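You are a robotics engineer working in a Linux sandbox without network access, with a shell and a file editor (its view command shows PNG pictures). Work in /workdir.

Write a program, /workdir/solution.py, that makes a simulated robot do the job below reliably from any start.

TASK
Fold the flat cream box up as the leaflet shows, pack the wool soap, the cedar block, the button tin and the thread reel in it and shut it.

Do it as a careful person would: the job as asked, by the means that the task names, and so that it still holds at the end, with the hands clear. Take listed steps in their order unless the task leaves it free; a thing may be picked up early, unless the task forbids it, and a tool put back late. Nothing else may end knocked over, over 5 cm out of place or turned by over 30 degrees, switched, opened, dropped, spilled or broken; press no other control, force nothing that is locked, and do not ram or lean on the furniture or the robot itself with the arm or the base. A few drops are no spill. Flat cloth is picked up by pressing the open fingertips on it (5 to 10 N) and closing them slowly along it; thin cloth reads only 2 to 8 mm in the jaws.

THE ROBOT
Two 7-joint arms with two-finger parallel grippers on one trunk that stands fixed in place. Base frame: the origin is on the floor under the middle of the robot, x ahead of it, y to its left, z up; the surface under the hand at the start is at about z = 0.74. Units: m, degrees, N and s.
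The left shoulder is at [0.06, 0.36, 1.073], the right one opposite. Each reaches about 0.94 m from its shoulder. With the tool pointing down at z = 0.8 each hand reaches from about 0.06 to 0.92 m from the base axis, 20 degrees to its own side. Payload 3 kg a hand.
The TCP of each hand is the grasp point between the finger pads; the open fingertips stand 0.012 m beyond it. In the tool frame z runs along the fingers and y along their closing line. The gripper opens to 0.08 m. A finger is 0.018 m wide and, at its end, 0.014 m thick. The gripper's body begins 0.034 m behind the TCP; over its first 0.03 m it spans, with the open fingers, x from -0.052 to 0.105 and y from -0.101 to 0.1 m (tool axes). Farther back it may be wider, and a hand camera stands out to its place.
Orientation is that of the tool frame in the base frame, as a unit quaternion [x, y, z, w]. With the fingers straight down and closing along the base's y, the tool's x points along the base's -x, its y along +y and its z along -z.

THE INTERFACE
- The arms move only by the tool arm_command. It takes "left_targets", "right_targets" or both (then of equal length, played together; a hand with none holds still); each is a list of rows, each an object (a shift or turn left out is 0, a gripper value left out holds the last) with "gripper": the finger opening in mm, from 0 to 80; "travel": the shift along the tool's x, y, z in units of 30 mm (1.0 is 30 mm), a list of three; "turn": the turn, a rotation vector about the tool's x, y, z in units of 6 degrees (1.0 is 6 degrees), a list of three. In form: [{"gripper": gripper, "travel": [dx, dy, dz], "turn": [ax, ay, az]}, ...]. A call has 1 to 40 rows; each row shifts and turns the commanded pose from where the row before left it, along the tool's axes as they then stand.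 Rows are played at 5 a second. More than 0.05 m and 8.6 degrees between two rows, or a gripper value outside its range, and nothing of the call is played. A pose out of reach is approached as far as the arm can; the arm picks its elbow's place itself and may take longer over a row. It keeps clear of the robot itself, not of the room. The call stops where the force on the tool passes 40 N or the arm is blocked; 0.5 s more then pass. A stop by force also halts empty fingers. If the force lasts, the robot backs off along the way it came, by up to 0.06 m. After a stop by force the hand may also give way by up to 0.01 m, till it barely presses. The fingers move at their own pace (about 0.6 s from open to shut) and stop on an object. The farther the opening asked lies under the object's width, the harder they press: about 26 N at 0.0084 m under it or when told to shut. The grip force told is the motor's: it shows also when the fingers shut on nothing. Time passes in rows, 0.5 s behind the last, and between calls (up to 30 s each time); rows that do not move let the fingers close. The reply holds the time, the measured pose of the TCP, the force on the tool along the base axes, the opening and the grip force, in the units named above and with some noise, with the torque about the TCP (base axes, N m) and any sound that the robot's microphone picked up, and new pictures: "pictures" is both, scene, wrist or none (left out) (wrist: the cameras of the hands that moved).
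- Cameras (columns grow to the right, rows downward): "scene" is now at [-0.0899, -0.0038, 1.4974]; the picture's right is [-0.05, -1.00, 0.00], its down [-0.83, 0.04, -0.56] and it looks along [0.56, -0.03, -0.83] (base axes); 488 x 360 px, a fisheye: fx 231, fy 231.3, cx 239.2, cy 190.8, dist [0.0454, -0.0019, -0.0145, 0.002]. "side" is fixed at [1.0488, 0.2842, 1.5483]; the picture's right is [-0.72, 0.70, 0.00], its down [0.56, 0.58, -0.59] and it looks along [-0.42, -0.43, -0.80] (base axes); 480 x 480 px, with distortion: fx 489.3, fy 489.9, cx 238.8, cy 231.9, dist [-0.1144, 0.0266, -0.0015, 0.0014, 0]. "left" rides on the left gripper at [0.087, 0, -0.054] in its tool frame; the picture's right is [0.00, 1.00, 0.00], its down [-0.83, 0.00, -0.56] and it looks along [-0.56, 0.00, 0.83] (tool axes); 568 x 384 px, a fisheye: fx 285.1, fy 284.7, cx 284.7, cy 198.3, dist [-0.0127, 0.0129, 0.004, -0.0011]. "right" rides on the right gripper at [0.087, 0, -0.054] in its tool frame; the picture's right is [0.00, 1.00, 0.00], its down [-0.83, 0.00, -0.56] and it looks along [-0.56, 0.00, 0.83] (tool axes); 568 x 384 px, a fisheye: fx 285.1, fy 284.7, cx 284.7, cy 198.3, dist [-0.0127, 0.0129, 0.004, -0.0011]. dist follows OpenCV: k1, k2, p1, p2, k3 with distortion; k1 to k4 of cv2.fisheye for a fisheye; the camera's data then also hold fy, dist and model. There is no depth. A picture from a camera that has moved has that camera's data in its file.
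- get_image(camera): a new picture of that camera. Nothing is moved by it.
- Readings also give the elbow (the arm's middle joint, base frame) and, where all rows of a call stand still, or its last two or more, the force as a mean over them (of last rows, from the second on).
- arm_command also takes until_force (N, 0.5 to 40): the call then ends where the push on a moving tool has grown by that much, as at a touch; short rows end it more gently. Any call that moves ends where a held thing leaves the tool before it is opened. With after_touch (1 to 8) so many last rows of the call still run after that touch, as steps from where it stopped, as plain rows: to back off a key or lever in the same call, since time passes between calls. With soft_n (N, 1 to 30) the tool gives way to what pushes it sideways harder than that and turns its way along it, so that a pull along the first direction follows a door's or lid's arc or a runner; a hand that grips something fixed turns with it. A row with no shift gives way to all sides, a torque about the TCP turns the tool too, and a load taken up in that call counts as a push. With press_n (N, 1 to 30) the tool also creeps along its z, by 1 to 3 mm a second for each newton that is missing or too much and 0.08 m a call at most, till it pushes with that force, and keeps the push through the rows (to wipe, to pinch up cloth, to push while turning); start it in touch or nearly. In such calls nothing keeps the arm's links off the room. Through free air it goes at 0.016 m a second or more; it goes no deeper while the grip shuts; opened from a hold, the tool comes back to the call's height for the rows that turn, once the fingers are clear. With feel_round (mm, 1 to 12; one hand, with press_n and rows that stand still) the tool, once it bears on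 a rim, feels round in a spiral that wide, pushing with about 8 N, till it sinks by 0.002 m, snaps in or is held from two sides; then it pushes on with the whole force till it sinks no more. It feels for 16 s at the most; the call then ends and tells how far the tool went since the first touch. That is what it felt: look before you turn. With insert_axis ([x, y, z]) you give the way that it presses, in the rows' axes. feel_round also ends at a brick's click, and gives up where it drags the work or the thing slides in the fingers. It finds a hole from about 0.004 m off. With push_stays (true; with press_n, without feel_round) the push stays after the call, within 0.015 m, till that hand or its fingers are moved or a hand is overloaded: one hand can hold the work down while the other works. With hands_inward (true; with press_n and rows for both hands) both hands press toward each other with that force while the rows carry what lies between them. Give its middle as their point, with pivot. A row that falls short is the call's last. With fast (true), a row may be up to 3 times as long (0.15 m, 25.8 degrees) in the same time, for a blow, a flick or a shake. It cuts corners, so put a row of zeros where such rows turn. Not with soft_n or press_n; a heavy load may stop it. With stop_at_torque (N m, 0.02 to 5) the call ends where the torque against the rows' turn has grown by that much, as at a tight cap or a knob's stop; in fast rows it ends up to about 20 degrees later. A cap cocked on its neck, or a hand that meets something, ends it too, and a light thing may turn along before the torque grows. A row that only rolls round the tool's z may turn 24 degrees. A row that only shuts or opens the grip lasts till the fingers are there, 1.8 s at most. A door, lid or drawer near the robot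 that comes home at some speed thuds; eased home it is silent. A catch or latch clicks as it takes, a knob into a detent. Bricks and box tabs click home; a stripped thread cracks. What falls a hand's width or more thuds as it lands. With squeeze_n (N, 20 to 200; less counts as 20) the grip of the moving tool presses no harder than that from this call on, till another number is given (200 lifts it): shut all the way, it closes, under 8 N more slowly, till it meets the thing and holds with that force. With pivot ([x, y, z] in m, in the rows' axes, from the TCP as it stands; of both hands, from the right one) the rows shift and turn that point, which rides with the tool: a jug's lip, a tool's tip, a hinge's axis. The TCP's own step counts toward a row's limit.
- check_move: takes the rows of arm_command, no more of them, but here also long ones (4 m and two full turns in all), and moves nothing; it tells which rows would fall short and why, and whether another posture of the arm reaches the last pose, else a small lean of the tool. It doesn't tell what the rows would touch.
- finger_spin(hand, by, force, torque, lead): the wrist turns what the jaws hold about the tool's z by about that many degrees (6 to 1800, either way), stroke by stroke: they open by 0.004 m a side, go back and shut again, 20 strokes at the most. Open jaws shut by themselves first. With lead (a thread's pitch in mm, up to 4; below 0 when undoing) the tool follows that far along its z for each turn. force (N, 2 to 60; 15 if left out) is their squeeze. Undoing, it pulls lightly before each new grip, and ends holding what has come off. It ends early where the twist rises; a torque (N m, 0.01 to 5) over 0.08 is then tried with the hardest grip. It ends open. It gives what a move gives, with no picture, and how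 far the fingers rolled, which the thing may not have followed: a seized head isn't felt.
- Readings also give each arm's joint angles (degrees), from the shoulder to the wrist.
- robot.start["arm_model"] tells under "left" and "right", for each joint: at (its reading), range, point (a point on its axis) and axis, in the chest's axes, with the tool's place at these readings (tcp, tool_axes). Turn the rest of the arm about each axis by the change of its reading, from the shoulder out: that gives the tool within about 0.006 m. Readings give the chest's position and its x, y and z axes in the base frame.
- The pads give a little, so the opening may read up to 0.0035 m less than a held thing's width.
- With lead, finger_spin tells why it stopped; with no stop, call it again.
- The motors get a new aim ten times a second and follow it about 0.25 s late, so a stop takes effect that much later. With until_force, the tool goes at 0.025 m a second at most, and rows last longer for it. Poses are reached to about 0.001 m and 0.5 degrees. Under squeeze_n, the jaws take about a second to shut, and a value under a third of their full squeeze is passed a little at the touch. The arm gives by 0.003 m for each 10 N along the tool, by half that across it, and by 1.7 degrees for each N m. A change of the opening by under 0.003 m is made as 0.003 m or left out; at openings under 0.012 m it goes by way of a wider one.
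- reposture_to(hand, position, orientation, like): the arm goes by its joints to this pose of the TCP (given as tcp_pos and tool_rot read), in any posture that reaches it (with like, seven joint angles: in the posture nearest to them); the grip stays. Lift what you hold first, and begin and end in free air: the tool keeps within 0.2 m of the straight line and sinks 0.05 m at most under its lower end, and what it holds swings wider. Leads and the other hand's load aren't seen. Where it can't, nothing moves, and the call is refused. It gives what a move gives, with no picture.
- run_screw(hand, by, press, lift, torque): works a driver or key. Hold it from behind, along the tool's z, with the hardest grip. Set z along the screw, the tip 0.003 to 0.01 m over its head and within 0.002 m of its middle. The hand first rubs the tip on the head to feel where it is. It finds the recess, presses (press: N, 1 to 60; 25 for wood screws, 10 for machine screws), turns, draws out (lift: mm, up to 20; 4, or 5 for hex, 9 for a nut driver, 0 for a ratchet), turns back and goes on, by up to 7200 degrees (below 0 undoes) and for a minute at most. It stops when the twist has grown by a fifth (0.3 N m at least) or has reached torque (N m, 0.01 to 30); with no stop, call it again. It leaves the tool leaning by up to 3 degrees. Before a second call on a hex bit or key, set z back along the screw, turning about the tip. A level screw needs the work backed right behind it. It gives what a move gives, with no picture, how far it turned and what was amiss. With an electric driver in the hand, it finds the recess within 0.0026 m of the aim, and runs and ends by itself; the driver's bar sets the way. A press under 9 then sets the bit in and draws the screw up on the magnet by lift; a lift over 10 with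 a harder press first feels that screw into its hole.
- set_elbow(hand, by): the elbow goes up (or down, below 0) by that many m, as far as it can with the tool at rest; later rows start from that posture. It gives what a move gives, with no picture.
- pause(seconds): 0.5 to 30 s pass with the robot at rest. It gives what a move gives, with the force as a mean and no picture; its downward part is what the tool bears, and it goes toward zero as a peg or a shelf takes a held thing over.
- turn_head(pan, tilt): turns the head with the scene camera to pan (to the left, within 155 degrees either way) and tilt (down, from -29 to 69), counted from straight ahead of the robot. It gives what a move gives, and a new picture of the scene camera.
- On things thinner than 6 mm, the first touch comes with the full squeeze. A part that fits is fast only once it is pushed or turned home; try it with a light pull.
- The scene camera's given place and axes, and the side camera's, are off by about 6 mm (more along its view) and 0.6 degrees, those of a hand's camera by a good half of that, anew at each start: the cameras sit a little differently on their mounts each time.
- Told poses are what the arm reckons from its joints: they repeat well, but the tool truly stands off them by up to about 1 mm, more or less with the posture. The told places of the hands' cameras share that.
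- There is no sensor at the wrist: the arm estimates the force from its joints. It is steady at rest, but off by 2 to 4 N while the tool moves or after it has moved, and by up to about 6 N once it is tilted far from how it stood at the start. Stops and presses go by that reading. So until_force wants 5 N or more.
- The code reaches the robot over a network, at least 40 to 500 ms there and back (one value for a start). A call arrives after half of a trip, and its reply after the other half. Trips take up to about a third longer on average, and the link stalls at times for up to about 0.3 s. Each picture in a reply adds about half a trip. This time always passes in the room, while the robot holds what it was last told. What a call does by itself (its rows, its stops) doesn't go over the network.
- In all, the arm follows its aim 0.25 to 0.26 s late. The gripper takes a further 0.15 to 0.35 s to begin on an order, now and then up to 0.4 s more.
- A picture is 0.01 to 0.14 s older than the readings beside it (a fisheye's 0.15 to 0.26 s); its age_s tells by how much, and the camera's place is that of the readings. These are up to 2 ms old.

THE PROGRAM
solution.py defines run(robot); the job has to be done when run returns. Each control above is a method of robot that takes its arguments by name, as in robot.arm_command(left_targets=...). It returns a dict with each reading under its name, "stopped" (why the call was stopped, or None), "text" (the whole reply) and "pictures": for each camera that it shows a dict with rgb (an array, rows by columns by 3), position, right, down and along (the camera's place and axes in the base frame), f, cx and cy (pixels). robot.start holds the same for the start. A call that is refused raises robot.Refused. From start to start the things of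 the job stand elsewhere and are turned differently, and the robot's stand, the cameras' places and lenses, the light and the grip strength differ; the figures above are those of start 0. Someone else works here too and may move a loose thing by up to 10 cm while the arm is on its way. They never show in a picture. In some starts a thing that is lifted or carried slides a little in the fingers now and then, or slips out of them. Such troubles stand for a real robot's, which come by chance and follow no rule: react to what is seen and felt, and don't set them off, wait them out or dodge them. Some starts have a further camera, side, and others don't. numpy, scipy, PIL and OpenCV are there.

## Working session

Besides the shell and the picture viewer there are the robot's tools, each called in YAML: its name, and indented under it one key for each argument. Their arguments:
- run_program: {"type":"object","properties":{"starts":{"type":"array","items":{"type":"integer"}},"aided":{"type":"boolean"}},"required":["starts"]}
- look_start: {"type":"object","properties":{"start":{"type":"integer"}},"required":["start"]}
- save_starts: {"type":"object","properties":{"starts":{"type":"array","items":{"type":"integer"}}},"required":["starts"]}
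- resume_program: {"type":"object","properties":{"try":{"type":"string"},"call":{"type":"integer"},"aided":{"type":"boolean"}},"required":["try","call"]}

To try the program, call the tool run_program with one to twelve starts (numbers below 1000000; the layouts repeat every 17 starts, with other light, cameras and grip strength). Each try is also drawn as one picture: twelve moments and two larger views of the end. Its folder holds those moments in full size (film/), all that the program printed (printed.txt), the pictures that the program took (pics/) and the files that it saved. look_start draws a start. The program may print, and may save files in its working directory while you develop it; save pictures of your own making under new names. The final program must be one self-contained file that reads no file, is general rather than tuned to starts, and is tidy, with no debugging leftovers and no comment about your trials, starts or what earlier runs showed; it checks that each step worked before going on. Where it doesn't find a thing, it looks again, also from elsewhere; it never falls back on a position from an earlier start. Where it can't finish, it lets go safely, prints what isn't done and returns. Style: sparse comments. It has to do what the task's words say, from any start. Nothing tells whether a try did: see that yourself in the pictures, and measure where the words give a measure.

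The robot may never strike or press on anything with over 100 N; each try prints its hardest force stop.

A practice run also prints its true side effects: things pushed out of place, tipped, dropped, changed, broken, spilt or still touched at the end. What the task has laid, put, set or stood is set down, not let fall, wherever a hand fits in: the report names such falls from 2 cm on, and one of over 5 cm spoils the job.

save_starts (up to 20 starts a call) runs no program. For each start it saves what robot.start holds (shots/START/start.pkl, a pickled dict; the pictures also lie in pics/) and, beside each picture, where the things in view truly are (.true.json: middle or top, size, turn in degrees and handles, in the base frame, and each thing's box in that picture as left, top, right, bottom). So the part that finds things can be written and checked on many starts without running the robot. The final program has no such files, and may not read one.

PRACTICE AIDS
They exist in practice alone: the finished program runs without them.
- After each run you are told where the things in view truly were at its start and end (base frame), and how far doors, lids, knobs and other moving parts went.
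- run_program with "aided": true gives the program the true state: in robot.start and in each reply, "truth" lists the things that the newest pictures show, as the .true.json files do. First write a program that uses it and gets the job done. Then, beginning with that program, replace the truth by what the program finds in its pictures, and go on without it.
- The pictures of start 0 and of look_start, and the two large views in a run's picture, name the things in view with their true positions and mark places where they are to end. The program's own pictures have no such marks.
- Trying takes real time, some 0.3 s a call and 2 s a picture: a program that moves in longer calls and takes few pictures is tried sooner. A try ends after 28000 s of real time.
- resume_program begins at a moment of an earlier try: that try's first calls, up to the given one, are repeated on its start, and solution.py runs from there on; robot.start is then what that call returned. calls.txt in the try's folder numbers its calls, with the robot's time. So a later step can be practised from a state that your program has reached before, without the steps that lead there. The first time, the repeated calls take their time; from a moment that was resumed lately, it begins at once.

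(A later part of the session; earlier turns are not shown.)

```bash
cd /workdir/new && cat p5_bench.py p6_move.py
```

```text
# ---------------------------------------------------------------- looking

CAMERAS = ('scene',) + HANDS
PLACE_DOUBT = {'x': 20, 'y': 20, 'yaw': 6}
MOUNT_DOUBT = {(camera, k): doubt * (1.7 if camera == 'scene' else 1)
               for camera in CAMERAS for k, doubt in enumerate((4, 4, 6, 0.4, 0.4, 0.4))}
CAMERA_AXIS = vec(-0.5631, 0, 0.8264)
IDLE = {h: (vec(600, 0, 1100) + 350 * OUTWARD[h], upright(OUTWARD[h])) for h in HANDS}
WIDE_FIT = (8, 6, 5, 4, 3, 2, 1.5, 1, 1)


class Bench:
    """What is known of the table and of all that is on it, and the looks that keep it up to date."""

    may_brush_lid = False

    def __init__(self, robot):
        self.robot, self.arms = robot, Arms(robot)
        self.fixes = {camera: np.zeros(6) for camera in CAMERAS}
        self.woods = {camera: np.zeros(3) for camera in CAMERAS}
        self.things = make_things()
        self.box, self.table, self.focus = Box((620, -20, 740), 180), None, None

    @property
    def front(self):
        """The hand on the side of the box's front wall."""
        return 'left' if self.box.axes[1, 1] < 0 else 'right'

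    @property
    def back(self):
        return HANDS[self.front == 'left']

    def side(self, h):
        return -Y if h == self.front else Y

    def solids(self, but=None):
        return [thing.solid() for thing in self.things if thing.place is not None and thing is not but]

    def pictures(self, cameras):
        hands = [self.arms.pose(h) + (self.arms.opening(h),) for h in HANDS]
        return [View(camera, self.robot.get_image(camera=camera)['pictures'][camera], hands,
                     self.fixes[camera], self.woods[camera]) for camera in cameras]

    def ceiling(self):
        return max(self.box.origin[2] + 150, max(corners[:, 2].max() for corners in self.box.corners()) + 50)

    def fly(self, goals):
        """Takes the open hands up clear of the work, over, and down to their goals; round by the sides if need be."""
        def rises():
            return {h: max(ceiling - arms.aim[h][0][2], 0) for h in HANDS}

        arms, ceiling = self.arms, self.ceiling()
        ways = {h: [up(goal, max(ceiling - goal[0][2], 0)) + (80,), goal, goal] for h, goal in goals.items()}
        try:
            if max(rises().values()) > 1:
                arms.both({h: [up(arms.aim[h], rise)] for h, rise in rises().items()}, step=25)
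            arms.glide(ways)
        except Failed:
            with contextlib.suppress(Failed):
                arms.both({h: [up(arms.aim[h], max(rises().values()))] for h in HANDS}, step=15)
            with contextlib.suppress(Failed):
                arms.glide({h: [IDLE[h]] for h in HANDS}, step=25)
            arms.glide(ways)

    def overview(self, attempt=0):
        x, y, z = ((590, 230, 1090), (530, 290, 1060), (680, 170, 1050))[attempt % 3]
        self.fly({h: (vec(x, 0, z) + y * OUTWARD[h], upright(OUTWARD[h])) for h in HANDS})
        self.arms.spread_elbows()
        self.robot.turn_head(pan=-3, tilt=52)
        return self.pictures(CAMERAS)

    def find_box(self):
        for attempt in range(3):
            views = self.overview(attempt)
            for guess in box_guesses(views[0], self.box, range(0, 360, 3)):
                for view in views[1:]:
                    box = fit_box([view], box_guesses(view, guess, [guess.yaw], 40)[0], PLACE_DOUBT, WIDE_FIT)
                    if agreement([view], box) > 0.55:
                        self.box = box
                        return views
        raise Failed('the box is not to be seen')

    def find_thing(self, thing, views):
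        near = np.linalg.norm(GRID[..., :2] - self.box.origin[:2], axis=2) < 520
        for attempt in range(3):
            place, yaw, quality = thing.search(self.overview(attempt) if attempt else views, self.box.origin[2], near)
            if quality > thing.sure:
                thing.place, thing.yaw = place, yaw
                return
        raise Failed('the %s is not to be seen' % thing.name)

    def inspect(self, thing):
        """Finds a thing that has been moved or has fallen, however it has come to lie."""
        near, thing.tip = thing.place * (1, 1, 0) + self.box.origin * Z, None
        close = self.look(40)
        solids = self.solids(thing) + self.box.solids()
        for attempt in range(4):
            views = close + self.overview(attempt)
            guess = thing.search(views, near[2], self.table.top, solids) if attempt else thing.fit(views, near, 110, solids)
            place, yaw, tip, quality = thing.fit_tipped(views, guess[0], solids)
            if quality > thing.sure:
                thing.place, thing.yaw = (place, yaw) if tip else thing.fit(views, place, 6, solids)[:2]
                thing.tip = tip
                return
        raise Lost('the %s is not to be seen' % thing.name)

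    def notice_moves(self, views, things):
        """Those of the things that the views show somewhere else than before, found anew."""
        moved = []
        for thing in things:
            place, _, quality = thing.fit(views, thing.place, 110, self.solids(thing) + self.box.solids())
            if not thing.tip and quality > thing.sure and np.linalg.norm(place - thing.place) > 24:
                self.inspect(thing)
                moved.append(thing)
        return moved

    def survey(self):
        for _ in range(3):
            for camera in CAMERAS:
                self.fixes[camera][:], self.woods[camera][:] = 0, 0
            views = self.find_box()
            for view in views:
                view.fix[:3] = view.told @ (self.box.origin - box_guesses(view, self.box, [self.box.yaw], 40)[0].origin)
            self.box = fit_box(views, self.box, {**PLACE_DOUBT, **MOUNT_DOUBT}, WIDE_FIT)
            for view in views:
                view.wood[:] = wood_tone(view, self.box)
            covered = distance_from(paint(self.box.corners())) < 10
            for thing in self.things:
                self.find_thing(thing, views)
                covered |= np.linalg.norm(GRID[..., :2] - thing.place[:2], axis=2) < thing.radius + 22
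            self.table = Table(views[0], self.box, covered)
            if self.calibrate(views):
                return
        raise Failed('the views of the blank do not agree')

    def calibrate(self, views):
        """Finds how the cameras sit on their mounts from views of the blank; tells whether these agree."""
        middle = self.box.world(55 * Y)
        for turn, tilt, distance in ((90, -22, 250), (-90, 0, 260), (-90, -22, 230), (0, 14, 240), (0, -8, 280)):
            goals = {}
            for h, out in OUTWARD.items():
                camera = rot(Z, turn * out[1]) @ out
                R = lean(camera, tilt) @ upright(camera)
                p = middle + (125 if turn else 70) * out - R @ (distance * CAMERA_AXIS + CAMERA_PLACE)
                goals[h] = p + out * max(0, 135 - 3 * min(tilt, 0) * (turn == 0) - (p - middle) @ out), R
            if leeway(goals) > 0 and min(self.clearance(h, [goals[h]], 80) for h in HANDS) > 15:
                self.fly(goals)
                views = views + self.pictures(HANDS)
        self.box = fit_box(views, self.box, {'z': 1.5, **PLACE_DOUBT, **MOUNT_DOUBT}, WIDE_FIT, self.solids())
        return min(agreement([view], self.box, self.solids()) for view in views) > 0.45

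    def look(self, focus=0, creases=()):
        """Looks at the box from both ends, and measures where it is and how far the creases are folded."""
        def guesses():
            for shift in (0, -7, 7):
                yield self.box.but(shift * self.box.axes[:, 1])
            yield from scan_place(views, self.box, self.solids())

        for least in (0.55, 0.42):
            middle = focus * Y + max(185, self.ceiling() - self.box.origin[2] + 10) * Z
            self.fly({h: self.box.pose(middle + 100 * self.side(h), upright(self.side(h)), 0 * Z) for h in HANDS})
            self.arms.spread_elbows()
            views, best, box = self.pictures(HANDS), 0, None
            for guess in guesses():
                fit = self.measure(views, guess, dict(creases))
                best, box = max((best, box), (agreement(views, fit, self.solids()), fit), key=lambda pair: pair[0])
                if best > 0.66:
                    break
            if best > least:
                self.box, self.focus = box, focus
                return views
            self.box = next(scan_place(self.overview(), self.box, self.solids()))
        raise Failed('the box does not look as it should')

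    def measure(self, views, box, creases):
        solids = self.solids()
        for name, (low, high) in creases.items():
            box = scan_crease(views, box, name, np.arange(low, high + 1, 3.0), solids)
        box = fit_box(views, box, PLACE_DOUBT, (8, 6, 4, 3, 2), solids)
        for name, (low, high) in creases.items():
            box = scan_crease(views, box, name, np.arange(low, high + 1, 3.0), solids)
        return fit_box(views, box, {**PLACE_DOUBT, **dict.fromkeys(creases, 5)}, (2.5, 2, 1.5, 1, 1), solids)

    def gap(self, points, but=None):
        """The least gap from the points to the leaflet, the things and the raised parts of the box."""
        raised = [solid for solid, corners in zip(self.box.solids(), self.box.corners())
                  if corners[:, 2].max() > self.box.origin[2] + 8]
        return min(self.table.leaflet_gap(points).min(), gap_to(raised + self.solids(but), points))

    def clearance(self, h, poses, opening, but=None):
        hand = hand_points(opening, 3.5 if len(poses) == 1 else 12)
        arm = np.vstack([forearm_balls(h, pose) for pose in poses])
        return min(self.gap(np.vstack([hand @ pose[1].T + pose[0] for pose in poses]), but),
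                   (self.table.leaflet_gap(arm).min() if self.may_brush_lid else self.gap(arm, but)) - BALL)


def ease_off(bench, let_go=False):
    """Takes the weight off the fingers before the hands go anywhere."""
    arms = bench.arms
    with contextlib.suppress(Failed):
        if let_go:
            arms.both({h: [arms.aim[h] + (arms.opening(h) + 16,)] for h in HANDS})
        arms.both({h: [(arms.pose(h)[0] + 4 * Z, arms.aim[h][1])] for h in HANDS})


def attempt(bench, what, action, *arguments):
    try:
        action(*arguments)
        ease_off(bench)
    except Failed as trouble:
        print('%s: %s' % (what, trouble))
        ease_off(bench, let_go=True)


# ---------------------------------------------------------------- carrying things

WORK_ZONES = ((163, -135, 230), (90, -235, 385))


class Grasp:
    """A way to hold a thing: the hand, its camera's bearing from the thing's length, and its lean.

    A tipped thing is set down with another lean, which lays it flat or nearly so.
    """

    def __init__(self, thing, h, turn, tilt, slack):
        self.thing, self.hand, self.turn, self.tilt = thing, h, turn, tilt
        self.width = thing.size[int(abs(wrap(turn, 180)) < 45)]
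        skew = 0 if thing.round else abs(wrap(turn, 90))
        self.opening = min(80, self.width + slack + 0.6 * skew)
        self.rise, flat = 0, tilt
        if thing.tip:
            angle = thing.tip.angle * cs(turn - thing.tip.turn)[0]
            depths = thing.size[[2, thing.tip.turn // 90]] / 2 / (np.abs(cs(angle)) + 1e-6)
            self.rise, flat = thing.tip.middle + depths.min() - thing.size[2], wrap(tilt - angle + 14, 180) - 14
        self.last_tilt = np.clip(flat, -47, 19)
        self.cost = abs(tilt) + 1.2 * skew + 0.3 * self.width - 5 * slack + 1.5 * abs(flat - self.last_tilt)

    def pose(self, place, yaw, last=False):
        camera, (tilt, rise) = rot(Z, yaw + self.turn) @ X, (self.last_tilt, 0) if last else (self.tilt, self.rise)
        R = lean(camera, tilt) @ upright(camera)
        return place + (5 + rise + np.abs(cs(tilt)) @ (8, 8.5)) * Z - 4 * R[:, 2], R

    def strain(self, pose):
        """How awkward a pose is for the arm."""
        room, turn = leeway({self.hand: pose}), bearing(self.hand, pose[1])
        reach = pose[0] - SHOULDER[self.hand]
        inward = np.degrees(np.arctan2(-reach @ OUTWARD[self.hand], reach[0]))
        if room < 6 or not -112 - min(inward, 30) < turn < 140:
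            return np.inf
        return 0.4 * max(0, 45 - room) - 0.01 * room + 0.03 * abs(turn)


def hover(pose, distance=80):
    return pose[0] - distance * pose[1][:, 2], pose[1]


def level_with(pose, other):
    return up(pose, other[0][2] - pose[0][2])


def find_way(bench, grasp, goal, yaw):
    """The hand's poses on the lowest clear way to above the goal, or None."""
    thing, box = grasp.thing, bench.box
    x, y, _ = box.local(thing.place)
    aside = np.sign(x) * max(abs(x), 175)
    for lift in (10, 28, 49):
        for vias in ([], [(x, 20)], [(aside, y), (aside, 20)]):
            poses = [grasp.pose(box.world((*via, lift)), thing.yaw) for via in [(x, y)] + vias]
            poses += [level_with(grasp.pose(goal, yaw, last), poses[0]) for last in (False, True)]
            rows = bench.arms.path(grasp.hand, poses, 8, poses[0])
            body = (thing.body() + box.world((x, y, lift)) - poses[0][0]) @ poses[0][1]
            if (max(map(grasp.strain, poses)) < np.inf and bench.gap(np.vstack([body @ R.T + p for p, R in rows]), thing) > 4.5
                    and bench.clearance(grasp.hand, rows[::2], grasp.width, thing) > 6):
                return poses[1:]


def rated_grasps(bench, thing, packing):
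    """The grasps that the thing can be taken with where it lies, each with its cost."""
    turns = range(0, 180, 30) if thing.round else [0] if packing else (0, 15, 30, 72, 90, 108, 150, 165)
    turns = [thing.tip.turn] if thing.tip else turns
    tilts = (0, -10, -19, 10) + (() if packing else (-29, -38, -47, 19))
    for h, turn, tilt in itertools.product(HANDS, np.r_[turns, np.add(turns, 180)], tilts):
        for slack in (22, 10):
            grasp = Grasp(thing, h, turn, tilt, slack)
            start = grasp.pose(thing.place, thing.yaw)
            cost = grasp.cost + grasp.strain(start) + 12 * sum(start[1][:, 0] @ camera > 0.8 for camera in thing.snags)
            room = bench.clearance(h, [start], grasp.opening, thing) if cost < np.inf else 0
            if room > slack / 11 and bench.clearance(h, [hover(start, 45), hover(start), up(hover(start), 60)], 80, thing) > 2:
                yield cost + 2 * max(0, 15 - room), grasp
                break


def plan_carry(bench, thing, goals, cameras=None, suits=None):
    """The easiest way to the first goal that has one; cameras tells, by hand, how the hand may face there."""
    grasps = list(rated_grasps(bench, thing, bool(cameras)))
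    for goal in goals:
        options = []
        for cost, grasp in grasps:
            if cameras:
                yaws = [np.degrees(np.arctan2(c[1], c[0])) - grasp.turn for c in cameras[grasp.hand]]
            else:
                yaws = thing.yaw + vec(0, -30, 30, -60, 60, -90, 90)
            for yaw in yaws:
                askew = 0.03 * abs(wrap(yaw - thing.yaw)) + 0.25 * abs(wrap(yaw, 180)) * (not thing.round)
                options.append((cost + askew + grasp.strain(grasp.pose(goal, yaw, True)), grasp, yaw))
        clear = ((grasp, yaw) for cost, grasp, yaw in sorted(options, key=lambda option: option[0]) if cost < np.inf
                 and bench.clearance(grasp.hand, [grasp.pose(goal, yaw, True)], 0 if cameras else grasp.opening, thing) > 2
                 and (not suits or suits(*goal, yaw)))
        for grasp, yaw in itertools.islice(clear, 6):
            way = find_way(bench, grasp, goal, yaw)
            if way:
                return goal, yaw, grasp, way


def sight(bench, thing, views, reach):
    """Finds a thing anew; tells whether it was about where it was expected."""
    def unmoved():
        thing.yaw = yaw + wrap(thing.yaw - yaw, 180) * (not thing.round)
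        return np.linalg.norm(thing.place - place) < 14 and abs(thing.yaw - yaw) < 18

    place, yaw = thing.place, thing.yaw
    thing.place, thing.yaw, quality = thing.fit(views, place, reach, bench.solids(thing) + bench.box.solids())
    if quality > thing.sure and unmoved():
        return True
    thing.place, thing.yaw = place, yaw
    bench.inspect(thing)
    return not thing.tip and unmoved()


def carry(bench, thing, goal, yaw, grasp, way):
    """Takes a thing to goal; after any mishap it only finds out where and how the thing then lies."""
    arms, h, above = bench.arms, grasp.hand, hover(grasp.pose(thing.place, thing.yaw))
    thing.snags.append(above[1][:, 0])
    bench.fly({**IDLE, h: above})
    if not thing.tip and not sight(bench, thing, bench.pictures([h]), 110):
        return
    if np.linalg.norm(arms.aim[h][0] - above[0]) > 10:
        bench.fly({**IDLE, h: above})
    start, end = grasp.pose(thing.place, thing.yaw), grasp.pose(goal, yaw, True)
    arms.go(h, hover(start, 45), hover(start, 45), step=15, grip=grasp.opening)
    if arms.go(h, start, step=5, until_force=12):
        arms.go(h, hover(start), step=15)
        return bench.inspect(thing)
    arms.go(h, start, grip=0)
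    try:
        if arms.opening(h) < 12:
            raise Failed('nothing in the fingers')
        arms.go(h, level_with(start, way[0]), step=10, carrying=True)
        arms.go(h, *way, step=22, carrying=True)
        thing.snags = []
    except Failed as trouble:
        print('%s: %s' % (thing.name, trouble))
    if arms.opening(h) > 12:
        arms.go(h, level_with(arms.aim[h], up(end, -1)), step=5, until_force=8, carrying=True)
    arrived = not thing.tip and np.linalg.norm(arms.pose(h)[0] - end[0]) < 5
    thing.place, thing.yaw = goal + (arms.aim[h][0] - end[0]) * (1, 1, 0), yaw * (not thing.round)
    arms.go(h, arms.aim[h], grip=max(arms.opening(h), grasp.width) + 8)
    arms.go(h, hover(arms.aim[h]), step=14)
    arms.go(h, arms.aim[h], grip=80)
    if arrived:
        sight(bench, thing, bench.pictures([h]), 60)
    else:
        bench.inspect(thing)


def zone(box, half_width, low, high):
    return box.world([(x, y, 0) for x in (-half_width, half_width) for y in (low, high)])


def set_aside(bench, thing, blocked, wanted, suits=None):
    """Takes a thing to a free spot of the table near wanted, if it can to a place and yaw that suit."""
    table, xy = bench.table, GRID[..., :2]
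    free = (blocked > thing.radius + 6) & (distance_from(~table.top) > 28) & (table.free > 60)
    free &= xy[..., 1] > table.foot(xy[..., 0]) + 80
    free &= np.minimum(*[np.linalg.norm(xy - SHOULDER[h][:2], axis=2) for h in HANDS]) < 830
    for other in bench.things:
        free &= (other is thing) | (np.linalg.norm(xy - other.place[:2], axis=2) > thing.radius + other.radius + 32)
    spots = []
    for near in [wanted] * 8 + [thing.place] * 6:
        if free.any():
            spots.append(GRID[free][np.linalg.norm(xy[free] - near[:2], axis=1).argmin()] + bench.box.origin * Z)
            free &= np.linalg.norm(xy - spots[-1][:2], axis=2) > 40
    plan = suits and plan_carry(bench, thing, spots, suits=suits) or plan_carry(bench, thing, spots)
    if not plan:
        raise Failed('there is no way to move the ' + thing.name)
    carry(bench, thing, *plan)


def work_place(bench):
    """Where the blank should lie for both hands to get at all its edges."""
    table = bench.table
    for x in np.arange(np.clip(table.near + 232, 570, 630), 555, -3):
        if bench.front == 'left':
            yaw, wanted, low, high = 180, 55, table.foot(x - 60) + 397, table.left - 85
        else:
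            yaw, wanted, low, high = 0, -55, table.foot(x) + 275, table.left - 160
        y = np.clip(wanted, low, high) if low < high else max(high, low - 8)
        far_ears = {h: vec(x + 91, y, 0) + 98 * OUTWARD[h] for h in HANDS}
        if all(np.linalg.norm((far_ears[h] - SHOULDER[h])[:2]) < 744 for h in HANDS):
            break
    return bench.box.but((vec(x, y, 0) - bench.box.origin) * (1, 1, 0), wrap(yaw - bench.box.yaw))


def slide_path(box, goal):
    n = int(max(np.linalg.norm(goal.origin - box.origin) / 8, abs(goal.yaw - box.yaw) / 2)) + 1
    return [box.but((goal.origin - box.origin) * k / n, (goal.yaw - box.yaw) * k / n) for k in range(n + 1)]


def clear_way(bench, goal, things):
    """Moves the things out of the box's way to goal, and out of the hands' way there."""
    swept = [corners for box in slide_path(bench.box, goal) for corners in box.corners()]
    blocked = distance_from(paint(swept + [zone(goal, *limits) for limits in WORK_ZONES]))
    for moves in range(16):
        in_way = [thing for thing in things if blocked[tuple(cell_of(thing.place))] < thing.radius - 3]
        if not in_way:
            return moves
        attempt(bench, 'clearing the way', set_aside, bench, in_way[0], blocked, in_way[0].place)
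    raise Failed('the things could not be moved out of the way')


def slide_blank(bench, goal):
    """Slides the blank under the fingertips of both hands, which also feel the table's height."""
    arms, force = bench.arms, 18
    spots = {bench.front: vec(0, -40, CARD), bench.back: vec(0, 160, CARD)}

    def press(h, box):
        return box.pose(spots[h], upright(bench.side(h)))

    bench.fly({h: up(press(h, bench.box), 25) for h in HANDS})
    arms.both({h: [arms.loaded(h, press(h, bench.box), force * Z)] * 3 for h in HANDS}, step=3)
    height = np.mean([arms.pose(h)[0][2] for h in HANDS]) - TIP - CARD
    bench.box.origin[2] = goal.origin[2] = np.clip(height, bench.box.origin[2] - 2, bench.box.origin[2] + 2)
    path = slide_path(bench.box, goal)
    drag = {h: 0.4 * force * unit(press(h, bench.box)[0] - press(h, goal)[0]) for h in HANDS}
    arms.play({h: [arms.loaded(h, press(h, box), force * Z + drag[h]) for box in path] for h in HANDS})
    bench.box = goal


def arrange(bench):
    clear_way(bench, work_place(bench), bench.things)
    for _ in range(9):
        bench.notice_moves(bench.look(55), bench.things)
        goal = work_place(bench)
        if clear_way(bench, goal, bench.things):
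            continue
        off = np.abs(goal.origin - bench.box.origin)
        if off[0] < 8 and off[1] < 5 and abs(goal.yaw - bench.box.yaw) < 3:
            return
        attempt(bench, 'sliding the blank', slide_blank, bench, goal)
    raise Failed('the blank does not slide to its work place')
```

```bash
cd /workdir/new && cat p7_fold.py
```

```text
# ---------------------------------------------------------------- folding

def wall_point(angle, radius):
    """(outward, up) of a point on the outer face of a panel folded up from the table."""
    c, s = cs(angle)
    return vec(radius * c + CARD / 2 * s, radius * s + CARD / 2 * (1 - c))


def outer_corner(R, direction, opening=0, x=0):
    """The tool point at the outer edge of the fingertip that lies toward direction."""
    return vec(x, (FINGER + opening / 2) * np.sign(R[:, 1] @ direction), TIP)


def toward_robot(box):
    return -X * np.sign(box.axes[0, 0])


def come_down(bench, h, pose, opening):
    """Brings a hand from its own end of the box to just above pose."""
    arms = bench.arms
    arms.glide({h: [(pose[0] + bench.box.axes @ (40 * bench.side(h)) + 110 * Z, pose[1], opening), up(pose, 55), up(pose, 55)]})
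    if arms.go(h, up(pose, 8), step=5, until_force=12):
        raise Failed('something is in the way')


def pin(bench, h, x, y, tilt, opening=80, force=26, against=0 * X):
    """Holds the card down with a leaning hand's fingertips."""
    arms, box, side = bench.arms, bench.box, bench.side(h)
    pose = box.pose(vec(x, y, CARD), lean(side, tilt) @ upright(side), vec(8, 0, TIP))
    come_down(bench, h, pose, opening)
    arms.go(h, arms.loaded(h, pose, force * Z), arms.loaded(h, pose, force * Z + box.axes @ against), step=3)
    if arms.force(h)[2] < 0.4 * force:
        raise Failed('the card is not under the fingers')


class Fold:
    """Folds a flat panel up: a finger's side lifts its edge by friction, then pushes it over from behind."""

    def __init__(self, bench, h, name, length, camera, places, leans=(14, 20), opening=0):
        self.bench, self.arms, self.box, self.hand = bench, bench.arms, bench.box, h
        panel = PANELS[NAMES.index(name)]
        self.hinge, self.out, self.length = panel.hinge * (1, 1, 0), panel.out, length
        self.camera, self.places, self.leans, self.opening = camera, places, leans, opening
        self.corner = outer_corner(upright(camera), -self.out, opening, 8)
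        self.shift = 0

    def pose(self, grip, point, tilt):
        tilt = min(tilt, 0.4 * tilt) if self.opening else tilt
        R = lean(self.out, tilt) @ lean(self.camera, self.leans[grip]) @ upright(self.camera)
        return self.box.pose(self.hinge + self.places[grip] + (point[0] + self.shift) * self.out + point[1] * Z, R, self.corner)

    def on_edge(self, grip, angle, tilt, push, drop=0, down=0):
        point = wall_point(angle, self.length) - drop * cs(90 - tilt)
        force = self.box.axes @ (vec(self.out, Z).T @ cs(angle)) * push + down * Z
        return self.arms.loaded(self.hand, self.pose(grip, point, tilt), force)

    def key_poses(self):
        return [self.pose(0, (self.length + 8, 0), -3), self.pose(0, (self.length + 4, 22), 6),
                self.pose(1, (self.length + 2, 20), 10), self.pose(1, wall_point(150, 0.72 * self.length), 0)]

    def feel_edge(self, pushes):
        arms, h = self.arms, self.hand
        start = self.pose(0, (self.length + 4, 0), -3)
        come_down(self.bench, h, start, self.opening)
        arms.go(h, up(start, 2), arms.loaded(h, start, 3 * Z), step=5)
        for push in pushes:
            arms.go(h, self.on_edge(0, 0, -3, push, down=3), step=3)
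            p, R = arms.pose(h)
            off = (self.box.local(p + R @ self.corner) - self.hinge) @ self.out - self.shift - self.length
            self.shift += off
            if push == pushes[-1] and off > -0.8:
                return
        raise Failed('the edge is not where it was seen')

    def lift(self, push):
        """Tells whether the edge stayed on the finger."""
        arms, h = self.arms, self.hand
        self.feel_edge((7, push, push, push))
        arms.go(h, *[self.on_edge(0, angle, np.interp(angle, [8, 42], [-3, 8]), push) for angle in range(4, 47, 6)])
        held = arms.lag(h) @ self.box.axes @ self.out > 2
        arms.go(h, self.pose(0, (self.length + 4, 22), 5), self.pose(1, (self.length + 6, 14), 0))
        return held

    def push_over(self, start, top, dwell):
        arms, h, length = self.arms, self.hand, self.length
        x, z = wall_point(start, length)
        drop = np.clip(z - 1, 0, 0.36 * length)
        behind, way = self.pose(1, (x + 6, z - drop), 0), []
        if np.linalg.norm(behind[0] - arms.aim[h][0]) > 25:
            come_down(self.bench, h, behind, self.opening)
        arms.go(h, behind, behind, behind, self.on_edge(1, start, 0, 7, drop), step=3)
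        for angle in np.arange(start, min(85, top), 7):
            way.append(self.on_edge(1, angle, np.interp(angle, [20, 45, 60, 90], [0, 10, 10, 0]),
                                    np.interp(angle, [35, 70], [9, 0]), np.interp(angle, [45, 75], [drop, 0.28 * length])))
        for angle in np.linspace(min(92, top), top, int(max(top - 92, 0) / 8) + 2):
            force = self.box.axes @ (vec(self.out, Z).T @ cs(angle - 90)) * np.interp(angle, [92, 140], [4, 8])
            way.append(arms.loaded(h, self.pose(1, wall_point(angle, 0.72 * length), 0), force))
        arms.go(h, *way, step=8)
        arms.wait(dwell)
        back = [self.pose(1, wall_point(angle, 0.72 * length), 0) for angle in np.linspace(top, 60, 6)]
        arms.go(h, *back, self.pose(1, (0.8 * length, 55), 0))


def persist(bench, what, focus, creases, done, action, tries=7):
    """Repeats an action till a look at the box shows that it has worked."""
    for count in range(tries + 1):
        if count or focus != bench.focus:
            moved = bench.notice_moves(bench.look(focus, creases if count else ()), unpacked(bench))
            if moved:
                clear_way(bench, bench.box, moved)
                bench.look(focus)
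        if done(bench.box.angles):
            return
        if count < tries:
            attempt(bench, what, action, count)
    raise Failed(what + ' did not work')


def fold_panel(bench, name, focus, stances, goal, top=160, dwell=10, push=12):
    """stances gives the choice of (fold, pinning hand, where it pins, its opening)."""
    def room(stance):
        fold, holder, (x, y), _ = stance
        side = bench.side(holder)
        pinned = bench.box.pose(vec(x, y, CARD), lean(side, 21) @ upright(side))
        return min(leeway({fold.hand: pose, holder: pinned}) for pose in fold.key_poses())

    def action(count):
        fold, holder, (x, y), opening = max(stances(), key=room)
        angle = bench.box.angles[name]
        pin(bench, holder, x, y, 21, opening, 28, -4.5 * fold.out)
        if angle > 9 or fold.lift(push + min(count, 3)):
            fold.push_over(angle if angle > 9 else 15, top + 4 * (angle > goal - 15), dwell)

    ears = {child.name: (-36, 6) for child in PANELS if child.parent == name}
    persist(bench, 'folding the ' + name, focus, {name: (0, 0.66 * top), **ears}, lambda angles: angles[name] > goal, action)


def fold_sides(bench):
    for s, side in SIDES.items():
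        def stances():
            return [(Fold(bench, h, side + ' side', SIDE_HEIGHT, bench.side(h), (12 * bench.side(h), 42 * bench.side(h))),
                     holder, (-14 * s, 50 * bench.side(holder)[1]), 80) for h, holder in (HANDS, HANDS[::-1])]

        fold_panel(bench, side + ' side', 0, stances, 82)


def sweep_ear(bench, h, s, top=155):
    """A fingertip swings the ear at this hand's end of a side wall round into the box."""
    arms, box, end = bench.arms, bench.box, bench.side(h)
    c, n = cs(box.angles[SIDES[s] + ' side'])
    along, inward = vec(s * c, 0, n), vec(-s * n, 0, c)

    def pose(angle, gap=0, height=None):
        ear, face = vec(end, inward).T @ cs(angle), vec(end, inward).T @ cs(angle + 90)
        radius = np.interp(angle, [-40, 0, 55, 90, 150], [24, 35, 35, 28, 30])
        radius -= vec(12, 8.5, 0) * np.clip(2 * face, -1, 1) @ ear
        point = s * SIDE_X * X + EAR_Y * end + 14 * along + radius * ear - (1.5 + gap + np.abs(face) @ (12, 8.5, 0)) * face
        point[2] = height or np.interp(angle, [40, 115], [8, 15])
        return box.pose(point, lean(s * X, np.interp(angle, [40, 80], [9, 0])) @ lean(end, 10) @ upright(end))

    come_down(bench, h, pose(-45, 6), 0)
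    arms.go(h, pose(-45, 6), *map(pose, np.linspace(-35, top, 15)), step=12)
    arms.wait(3)
    arms.go(h, *map(pose, np.linspace(top, 60, 5)), pose(60, height=65))


def straighten(bench, h, s):
    """Nudges a side wall upright."""
    end = bench.side(h)
    R, corner = lean(end, 10) @ upright(end), outer_corner(upright(end), -s * X, x=8)
    way = [(97, 60), (97, 29), (86, 29), (81, 29), (81, 29), (92, 29), (92, 60)]
    bench.arms.go(h, *[bench.box.pose(vec(s * x, 35 * end[1], z), R, corner) for x, z in way], step=12)


def fold_ears(bench):
    for end, h, holder, hold in ((' back ear', bench.back, bench.front, (-58, 14, 70)),
                                 (' front ear', bench.front, bench.back, (130, 12, 80))):
        def action(count):
            pin(bench, holder, 0, *hold, force=20)
            for s, side in SIDES.items():
                if bench.box.angles[side + end] < 80:
                    sweep_ear(bench, h, s, 155 + 3 * min(count, 2))
                    if h == bench.front:
                        straighten(bench, h, s)

        creases = {side + end: (-36, 120) for side in SIDES.values()}
        persist(bench, 'folding the ears', 0, {**{side + ' side': (72, 100) for side in SIDES.values()}, **creases},
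                lambda angles: min(angles[name] for name in creases) >= 80, action, 4)


class Front:
    """Raises the front wall by its far edge and rolls the inner wall over the ears into its slots."""

    LENGTH = FRONT_HEIGHT + RIM_WIDTH + INNER_HEIGHT
    OPENING = 44
    BEND = ((-132.2, 42.4, 0), (-121.6, 49.8, 0), (-106.9, 55.6, 0), (-98, 60.9, 0), (-86.6, 64.9, 3),
            (-75.3, 67, 6), (-65.6, 66.9, 6), (-55.6, 64.9, 5), (-48.5, 61.4, 4))
    ROLL = ((-51, 54, -92), (-46, 47, -85), (-43, 41, -80), (-42, 33, -76), (-42, 26, -73), (-42, 19, -70),
            (-42, 13, -70), (-42, 8, -70), (-47, 8, -69), (-52, 8, -68), (-57, 8, -67), (-60, 8, -65))
    GATHER = ((-85, 27, 32, 50), (-76, 29, 32, 42), (-71, 29, 30, 34), (-71, 28, 18, 28))

    def __init__(self, bench):
        self.bench, self.arms, self.box, self.hand = bench, bench.arms, bench.box, bench.front
        self.R, self.shift = upright(toward_robot(self.box)), 1.7

    def pose(self, y, z, tilt=0, opening=OPENING):
        return self.box.pose(vec(0, y, z), lean(-Y, tilt) @ self.R, outer_corner(self.R, Y, opening)) + (opening,)

    def on_edge(self, angle, tilt, push, down=0, drop=0):
        x, z = wall_point(angle, self.LENGTH)
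        force = self.box.axes @ (vec(-Y, Z).T @ cs(angle)) * push + down * Z
        return self.arms.loaded(self.hand, self.pose(FRONT_Y - x - self.shift, z - drop, tilt), force)

    def edge(self):
        R, t = self.box.frames()[NAMES.index('inner wall')]
        return self.box.local(R @ vec(0, FRONT_Y - self.LENGTH, 0) + t)[1:]

    def lift(self):
        arms, h = self.arms, self.hand
        start = self.pose(FRONT_Y - self.LENGTH - 5, 0, -3)
        come_down(self.bench, h, start, self.OPENING)
        arms.go(h, up(start, 2), arms.loaded(h, start, 3 * Z), step=5)
        for _ in range(3):
            arms.go(h, self.on_edge(0, -3, 7, down=3), step=3)
            p, R = arms.pose(h)
            edge = self.box.local(p + R @ outer_corner(self.R, Y, arms.opening(h)))[1]
            off = FRONT_Y - self.LENGTH - self.shift - edge
            self.shift += off
            if off > -0.8:
                break
        arms.go(h, *[self.on_edge(angle, np.interp(angle, [5, 40], [-3, 10]), np.interp(angle, [20, 45], [7, 5]))
                     for angle in range(4, 45, 5)])
        arms.go(h, self.pose(-155, 45, 3))

    def bend(self):
        arms, h, (y, z) = self.arms, self.hand, self.edge()
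        start, angle = self.pose(y - 6, max(z - 5, 0.5)), np.degrees(np.arctan2(z, FRONT_Y - y))
        come_down(self.bench, h, start, self.OPENING)
        arms.go(h, start, *[self.on_edge(a, 0, 5, drop=5) for a in np.linspace(max(angle, 4), max(angle, 27), 4)], step=8)
        arms.go(h, *[self.pose(*point) for point in self.BEND], step=5)

    def gather(self):
        """Raises a wall that has sprung back half rolled: the outer finger lifts it, the inner one bears on it."""
        x, z = wall_point(min(self.box.angles['front wall'], 50), FRONT_HEIGHT)
        way = [self.box.pose(vec(0, y, height), lean(-Y, tilt) @ self.R, outer_corner(self.R, -Y, opening - 2 * FINGER)) + (opening,)
               for y, height, tilt, opening in ((FRONT_Y - x - 9, max(z - 8, 1), 32, 58),) + self.GATHER]
        come_down(self.bench, self.hand, way[0], way[0][2])
        for pose in way:
            self.arms.go(self.hand, pose, step=4)

    def roll(self, first):
        arms, h, holder = self.arms, self.hand, self.bench.back
        p, R = arms.pose(holder)
        arms.go(holder, *[(p + self.box.axes @ step, R) for step in ((0, 0, 4), (0, 35, 8), (0, 70, 70))], step=20)
        for inner, z, outer in self.ROLL[first:]:
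            arms.go(h, self.pose(inner + FINGER, z, 0, inner - outer), step=4)
            if arms.force(h)[2] > 20:
                arms.go(h, up(arms.pose(h), 2), grip=60)
                raise Failed('the inner wall has caught on something')

    def latch(self):
        """Drags the pinched inner wall down into its slots; tells whether its tabs clicked."""
        arms, h = self.arms, self.hand
        pinch, clicks = arms.aim[h], arms.reply['text'].count('click')
        for force in (12, 20, 26, 30):
            if clicks < 2:
                arms.go(h, arms.loaded(h, up(pinch, -4), force * Z), step=3)
                clicks += arms.reply['text'].count('click')
        arms.go(h, up(pinch, -5), step=4)
        arms.go(h, arms.aim[h], grip=60)
        arms.go(h, up(pinch, 62), step=10)
        return clicks >= 2

    def press(self):
        arms, h, rim = self.arms, self.hand, self.box.pose(vec(0, -63, 43), self.R)
        come_down(self.bench, h, up(rim, 3), 0)
        arms.go(h, arms.loaded(h, rim, 14 * Z), step=3)


def fold_front(bench):
    """The front wall stays upright only once the tabs hold it."""
    def action(count):
        front, angles = Front(bench), bench.box.angles
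        pin(bench, bench.back, 0, 52, 24, 0, 24)
        if front.edge()[1] < 5 and angles['front wall'] < 30:
            return front.lift()
        if angles['rim'] + angles['inner wall'] < 70:
            front.bend()
            front.roll(0)
        else:
            front.gather()
            front.roll(5)
        if not front.latch():
            front.press()
        angles.update(TRAY)

    creases = {'front wall': (0, 93), 'rim': (0, 100), 'inner wall': (0, 110)}
    persist(bench, 'rolling the front wall', -30, creases, lambda angles: angles['front wall'] > 84, action, 10)
    bench.box.angles.update(TRAY)


def fold_wings(bench):
    for s, side in SIDES.items():
        def stances():
            return [(Fold(bench, bench.back, side + ' wing', WING_HEIGHT, Y, (187 * Y, 200 * Y)), bench.front, (-14 * s, 126), 80)]

        fold_panel(bench, side + ' wing', 150, stances, 90)


def fold_flap(bench):
    """The flap is left well short of square, so that it springs against the front wall when tucked in."""
    def stances():
        near = toward_robot(bench.box)
        fold = Fold(bench, bench.back, 'flap', FLAP_HEIGHT, near, (54 * near, 54 * near), (12, 12), 70)
        return [(fold, bench.front, (-14 * near[0], 148), 50)]

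    fold_panel(bench, 'flap', 150, stances, 44, 96, 0.5, 14)
```

```bash
cd /workdir/new && cat p8_shut.py
```

```text
# ---------------------------------------------------------------- packing and shutting

def lid_point(back, lid, along_lid, flap=None, along_flap=0):
    """(y, z) of a point on the outer face of the lid, or of its flap."""
    point = vec(BACK_Y, CARD / 2) + 39.8 * cs(back) + along_lid * cs(back + lid)
    if flap is None:
        return point + CARD / 2 * cs(back + lid - 90)
    return point + along_flap * cs(back + lid + flap) + CARD / 2 * cs(back + lid + flap - 90)


class Lid:
    """The back hand works the lid while the front hand holds the box down by its rim."""

    OPENING, TILT = 60, 30
    OVER = ((5, 105), (15, 100), (25, 95), (35, 88), (45, 80), (54, 74))

    def __init__(self, bench):
        self.bench, self.arms, self.box = bench, bench.arms, bench.box
        self.hand, self.holder = bench.back, bench.front
        self.R = upright(toward_robot(self.box))
        self.rim = self.box.pose(vec(0, -66.5, 42), lean(-Y, 40) @ upright(-Y), vec(8.5, 0, TIP))

    def hold(self):
        come_down(self.bench, self.holder, self.rim, 70)
        self.arms.go(self.holder, self.arms.loaded(self.holder, self.rim, 20 * Z), step=4)
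        if self.arms.force(self.holder)[2] < 11:
            raise Failed('the rim is not under the fingers')

    def on_flap(self, angle, out=0, height=14):
        tilt = np.interp(angle, [0, 25, 90], [15, 12, -32])
        point = vec(BACK_Y, CARD / 2) + 161.5 * cs(angle) + height * cs(90 - tilt) + out * cs(-tilt)
        return self.box.pose(vec(0, *point), lean(Y, tilt) @ self.R)

    def raise_back(self):
        """Swings the lid up by its flap and holds it there till the back wall's crease has set."""
        arms, h, start = self.arms, self.hand, max(self.box.angles['back wall'], 0)
        self.hold()
        come_down(self.bench, h, self.on_flap(start, 6, 24), 44)
        arms.go(h, self.on_flap(start, 6, 16), self.on_flap(start) + (24,), self.on_flap(start) + (0,), step=12)
        arms.go(h, *map(self.on_flap, np.linspace(start, 80, 20)))
        arms.wait(15)
        arms.go(h, *map(self.on_flap, np.linspace(76, 50, 7)))
        arms.go(h, self.on_flap(50), grip=50)
        arms.go(h, self.on_flap(50, 0, 70), step=15)

    def behind(self, point, opening, inner=False):
        """The back hand with the outer or inner edge of its forward fingertip at (y, z)."""
        corner = outer_corner(self.R, -Y, opening - 2 * FINGER * inner)
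        return self.box.pose(vec(0, *point), lean(Y, self.TILT) @ self.R, corner) + (opening,)

    def astride(self, lid, back=68):
        """One finger holds the back wall upright, and the other bears on the lid."""
        inner = 90 - lid <= self.TILT
        y = back - (self.OPENING + FINGER * (not inner)) * cs(self.TILT)[0]
        c, s = cs(90 - lid)
        return self.behind((y, 41.3 + (CARD / 2 + (BACK_Y - y) * s) / c), self.OPENING, inner)

    def before(self, point, tilt=26):
        return self.box.pose(vec(0, *point), lean(-Y, tilt) @ upright(-Y), vec(-8.5, 0, TIP))

    def tuck(self, lid, flap, along, ahead):
        return self.before(lid_point(90, lid, 121, flap, along) + (ahead, 0))

    def bring_over(self):
        arms, h, back, lid = self.arms, self.hand, self.box.angles['back wall'], self.box.angles['lid']
        self.hold()
        if lid < 60:
            arms.glide({h: [up(self.behind(lid_point(back, lid, 215), 0), 30), self.behind(lid_point(back - 7, lid, 175), 0)]})
            along = np.interp(lid, *zip(*self.OVER))
            arms.go(h, *[self.behind(lid_point(angle, lid, along), 0) for angle in np.linspace(back - 7, 85, 6)], step=20)
            arms.go(h, *[self.behind(lid_point(90, max(angle, lid), min(along, radius)), self.OPENING)
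                         for angle, radius in self.OVER], step=12)
        else:
            come_down(self.bench, h, self.astride(lid - 4, 76), self.OPENING)
        arms.go(h, self.astride(max(lid, 58), 71), self.astride(max(lid, 63), 70), step=5)
        if arms.force(self.holder)[2] < 11:
            raise Failed('the box slid from under the fingers')

    def tuck_in(self):
        """The front hand keeps the flap bent while the lid comes down, till its tip is inside the box."""
        arms, h, holder = self.arms, self.hand, self.holder
        start = max(60, self.box.angles['lid'] - 3)
        along = np.interp(start, [60, 77, 80], [18, 14, 11])
        arms.go(holder, up(self.rim, 2), self.before((-85, 58), 40), self.before((-90, 220 - 2 * start), 28), step=12)
        arms.go(holder, *[self.tuck(start, flap, along, ahead)
                          for flap, ahead in ((40, 0), (55, 0), (70, 0), (85, 1), (95, 2), (100, 3.5))], step=6)
        for lid, lead, along in ((65, 2.5, 17), (70, 3, 16), (74, 3.5, 15), (77, 4, 14), (80, 4.5, 11)):
            if lid > start:
                arms.play({h: line(arms.aim[h], self.astride(lid + lead), 1.5),
                           holder: line(arms.aim[holder], self.tuck(lid, 100, along, 4), 3)})
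        arms.go(holder, self.before((-60, 54)), self.before((-85, 62), 30), step=4)

    def press(self):
        arms, h = self.arms, self.hand
        arms.go(h, self.astride(88), self.astride(93), step=2)
        arms.wait(10)
        arms.go(h, self.astride(90, 71), self.astride(80, 74), step=2)
        arms.go(h, up(arms.aim[h], 80), step=8)


def raise_back_wall(bench):
    persist(bench, 'raising the back wall', 40, {'back wall': (0, 93), 'flap': (36, 60)},
            lambda angles: angles['back wall'] > 30, lambda count: Lid(bench).raise_back(), 4)


def wall_gap(box, points):
    x, y, _ = box.local(points).T
    return min(80 - np.abs(x).max(), y.min() + 58, 67 - y.max())


def is_packed(box, thing):
    return thing.body()[:, 2].max() < 37 and wall_gap(box, thing.body() + thing.place) > -3


def unpacked(bench):
    return [thing for thing in bench.things if not is_packed(bench.box, thing)]


def is_astray(box, thing):
    askew = abs(wrap(thing.yaw - box.yaw, 180)) * (not thing.round)
    return thing.tip or askew > 15 or np.linalg.norm(box.local(thing.place) - thing.slot) > 10


def free_slots(bench, thing):
    """Its own place in the box, or the nearest ones that no other thing takes up."""
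    box, shape = bench.box, thing.skin()[0] @ bench.box.axes.T
    shifts = sorted(itertools.product(range(-84, 85, 7), range(-70, 71, 7), [0]), key=np.linalg.norm)
    places = [box.world(thing.slot + shift) for shift in shifts]
    return [place for place in places
            if wall_gap(box, shape + place) > 9 and gap_to(bench.solids(thing), shape + place) > 3][:12]


def plan_packing(bench, thing):
    x, y, _ = bench.box.axes.T
    cameras = {bench.front: [-y], bench.back: []} if thing.round else dict.fromkeys(HANDS, (x, -x))
    slots = free_slots(bench, thing)
    crowded = any(is_packed(bench.box, other) and is_astray(bench.box, other) for other in bench.things if other is not thing)
    return None if thing.tip else plan_carry(bench, thing, slots if crowded else slots[:1], cameras)


def can_pack(bench, thing, x, y, z, yaw):
    """Whether the thing could be packed from there, with the back wall raised."""
    back = bench.box.angles['back wall']
    with supposing(bench, box=bench.box.but(angles={'back wall': back if back > 20 else 36})):
        with supposing(thing, place=vec(x, y, z), yaw=yaw, tip=None):
            return bool(plan_packing(bench, thing))


def bring_near(bench, thing):
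    box = bench.box
    beside = box.world((np.sign(box.local(thing.place)[0]) * 150, -70, 0))
    blocked = distance_from(paint(box.corners() + [zone(box, 125, -100, 270)]))
    thing.stations.append(thing.place)
    for station in thing.stations:
        blocked[np.linalg.norm(GRID[..., :2] - station[:2], axis=2) < 25] = 0
    set_aside(bench, thing, blocked, beside, functools.lru_cache(None)(functools.partial(can_pack, bench, thing)))


def fetch(bench):
    """While the lid still lies flat, brings near what it will be in the way of."""
    for thing in bench.things:
        while len(thing.stations) < 2 and not can_pack(bench, thing, *thing.place, thing.yaw):
            attempt(bench, 'fetching the ' + thing.name, bring_near, bench, thing)
    bench.look(40)


def pack_thing(bench, thing):
    with supposing(bench, may_brush_lid=len(thing.stations) > 3):
        plan = plan_packing(bench, thing)
        if plan:
            carry(bench, thing, *plan)
        else:
            bring_near(bench, thing)


def next_thing(bench, left):
    """The round things go in last, since the fingers need their room to set the others down."""
    due = sorted((thing for thing in left if thing.round == left[0].round), key=lambda thing: len(thing.stations) // 3)
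    return next((thing for thing in due if plan_packing(bench, thing)), due[0])


def pack(bench):
    tidied = []
    for _ in range(24):
        left = unpacked(bench)
        if not left:
            return
        strays = [thing for thing in bench.things if thing not in left and is_astray(bench.box, thing) and tidied.count(thing) < 2]
        tidied += strays[:1]
        first = strays[0] if strays else next_thing(bench, left)
        attempt(bench, 'packing the ' + first.name, pack_thing, bench, first)
        views = bench.look(40, {'back wall': (21, 54)})
        bench.notice_moves(views, unpacked(bench))
        for thing in bench.things:
            if is_packed(bench.box, thing) and not thing.tip:
                sight(bench, thing, views, 30)
    raise Failed('the %s is not in the box' % left[0].name)


def shut(bench):
    def action(count):
        lid = Lid(bench)
        lid.bring_over()
        if bench.box.angles['back wall'] + bench.box.angles['lid'] < 171:
            lid.tuck_in()
        lid.press()

    persist(bench, 'shutting the lid', 40, {'back wall': (0, 93), 'lid': (0, 96)},
            lambda angles: angles['back wall'] > 82 and angles['back wall'] + angles['lid'] > 177, action, 4)


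# ---------------------------------------------------------------- the job

STEPS = (('finding the box and the things', Bench.survey), ('laying the blank out', arrange),
         ('the side walls', fold_sides), ('the ears', fold_ears), ('the front wall', fold_front),
         ("the lid's wings", fold_wings), ("the lid's flap", fold_flap), ('fetching the things', fetch),
         ('the back wall', raise_back_wall), ('packing', pack), ('shutting the lid', shut))


def run(robot):
    bench = Bench(robot)
    for done, (_, step) in enumerate(STEPS):
        try:
            step(bench)
        except (Failed, Lost, robot.Refused) as trouble:
            print('Stopped: %s. Not done: %s.' % (trouble, ', '.join(name for name, _ in STEPS[done:])))
            break
    try:
        bench.fly(IDLE)
    except (Failed, robot.Refused) as trouble:
        print('The hands could not be drawn back: %s' % trouble)
```

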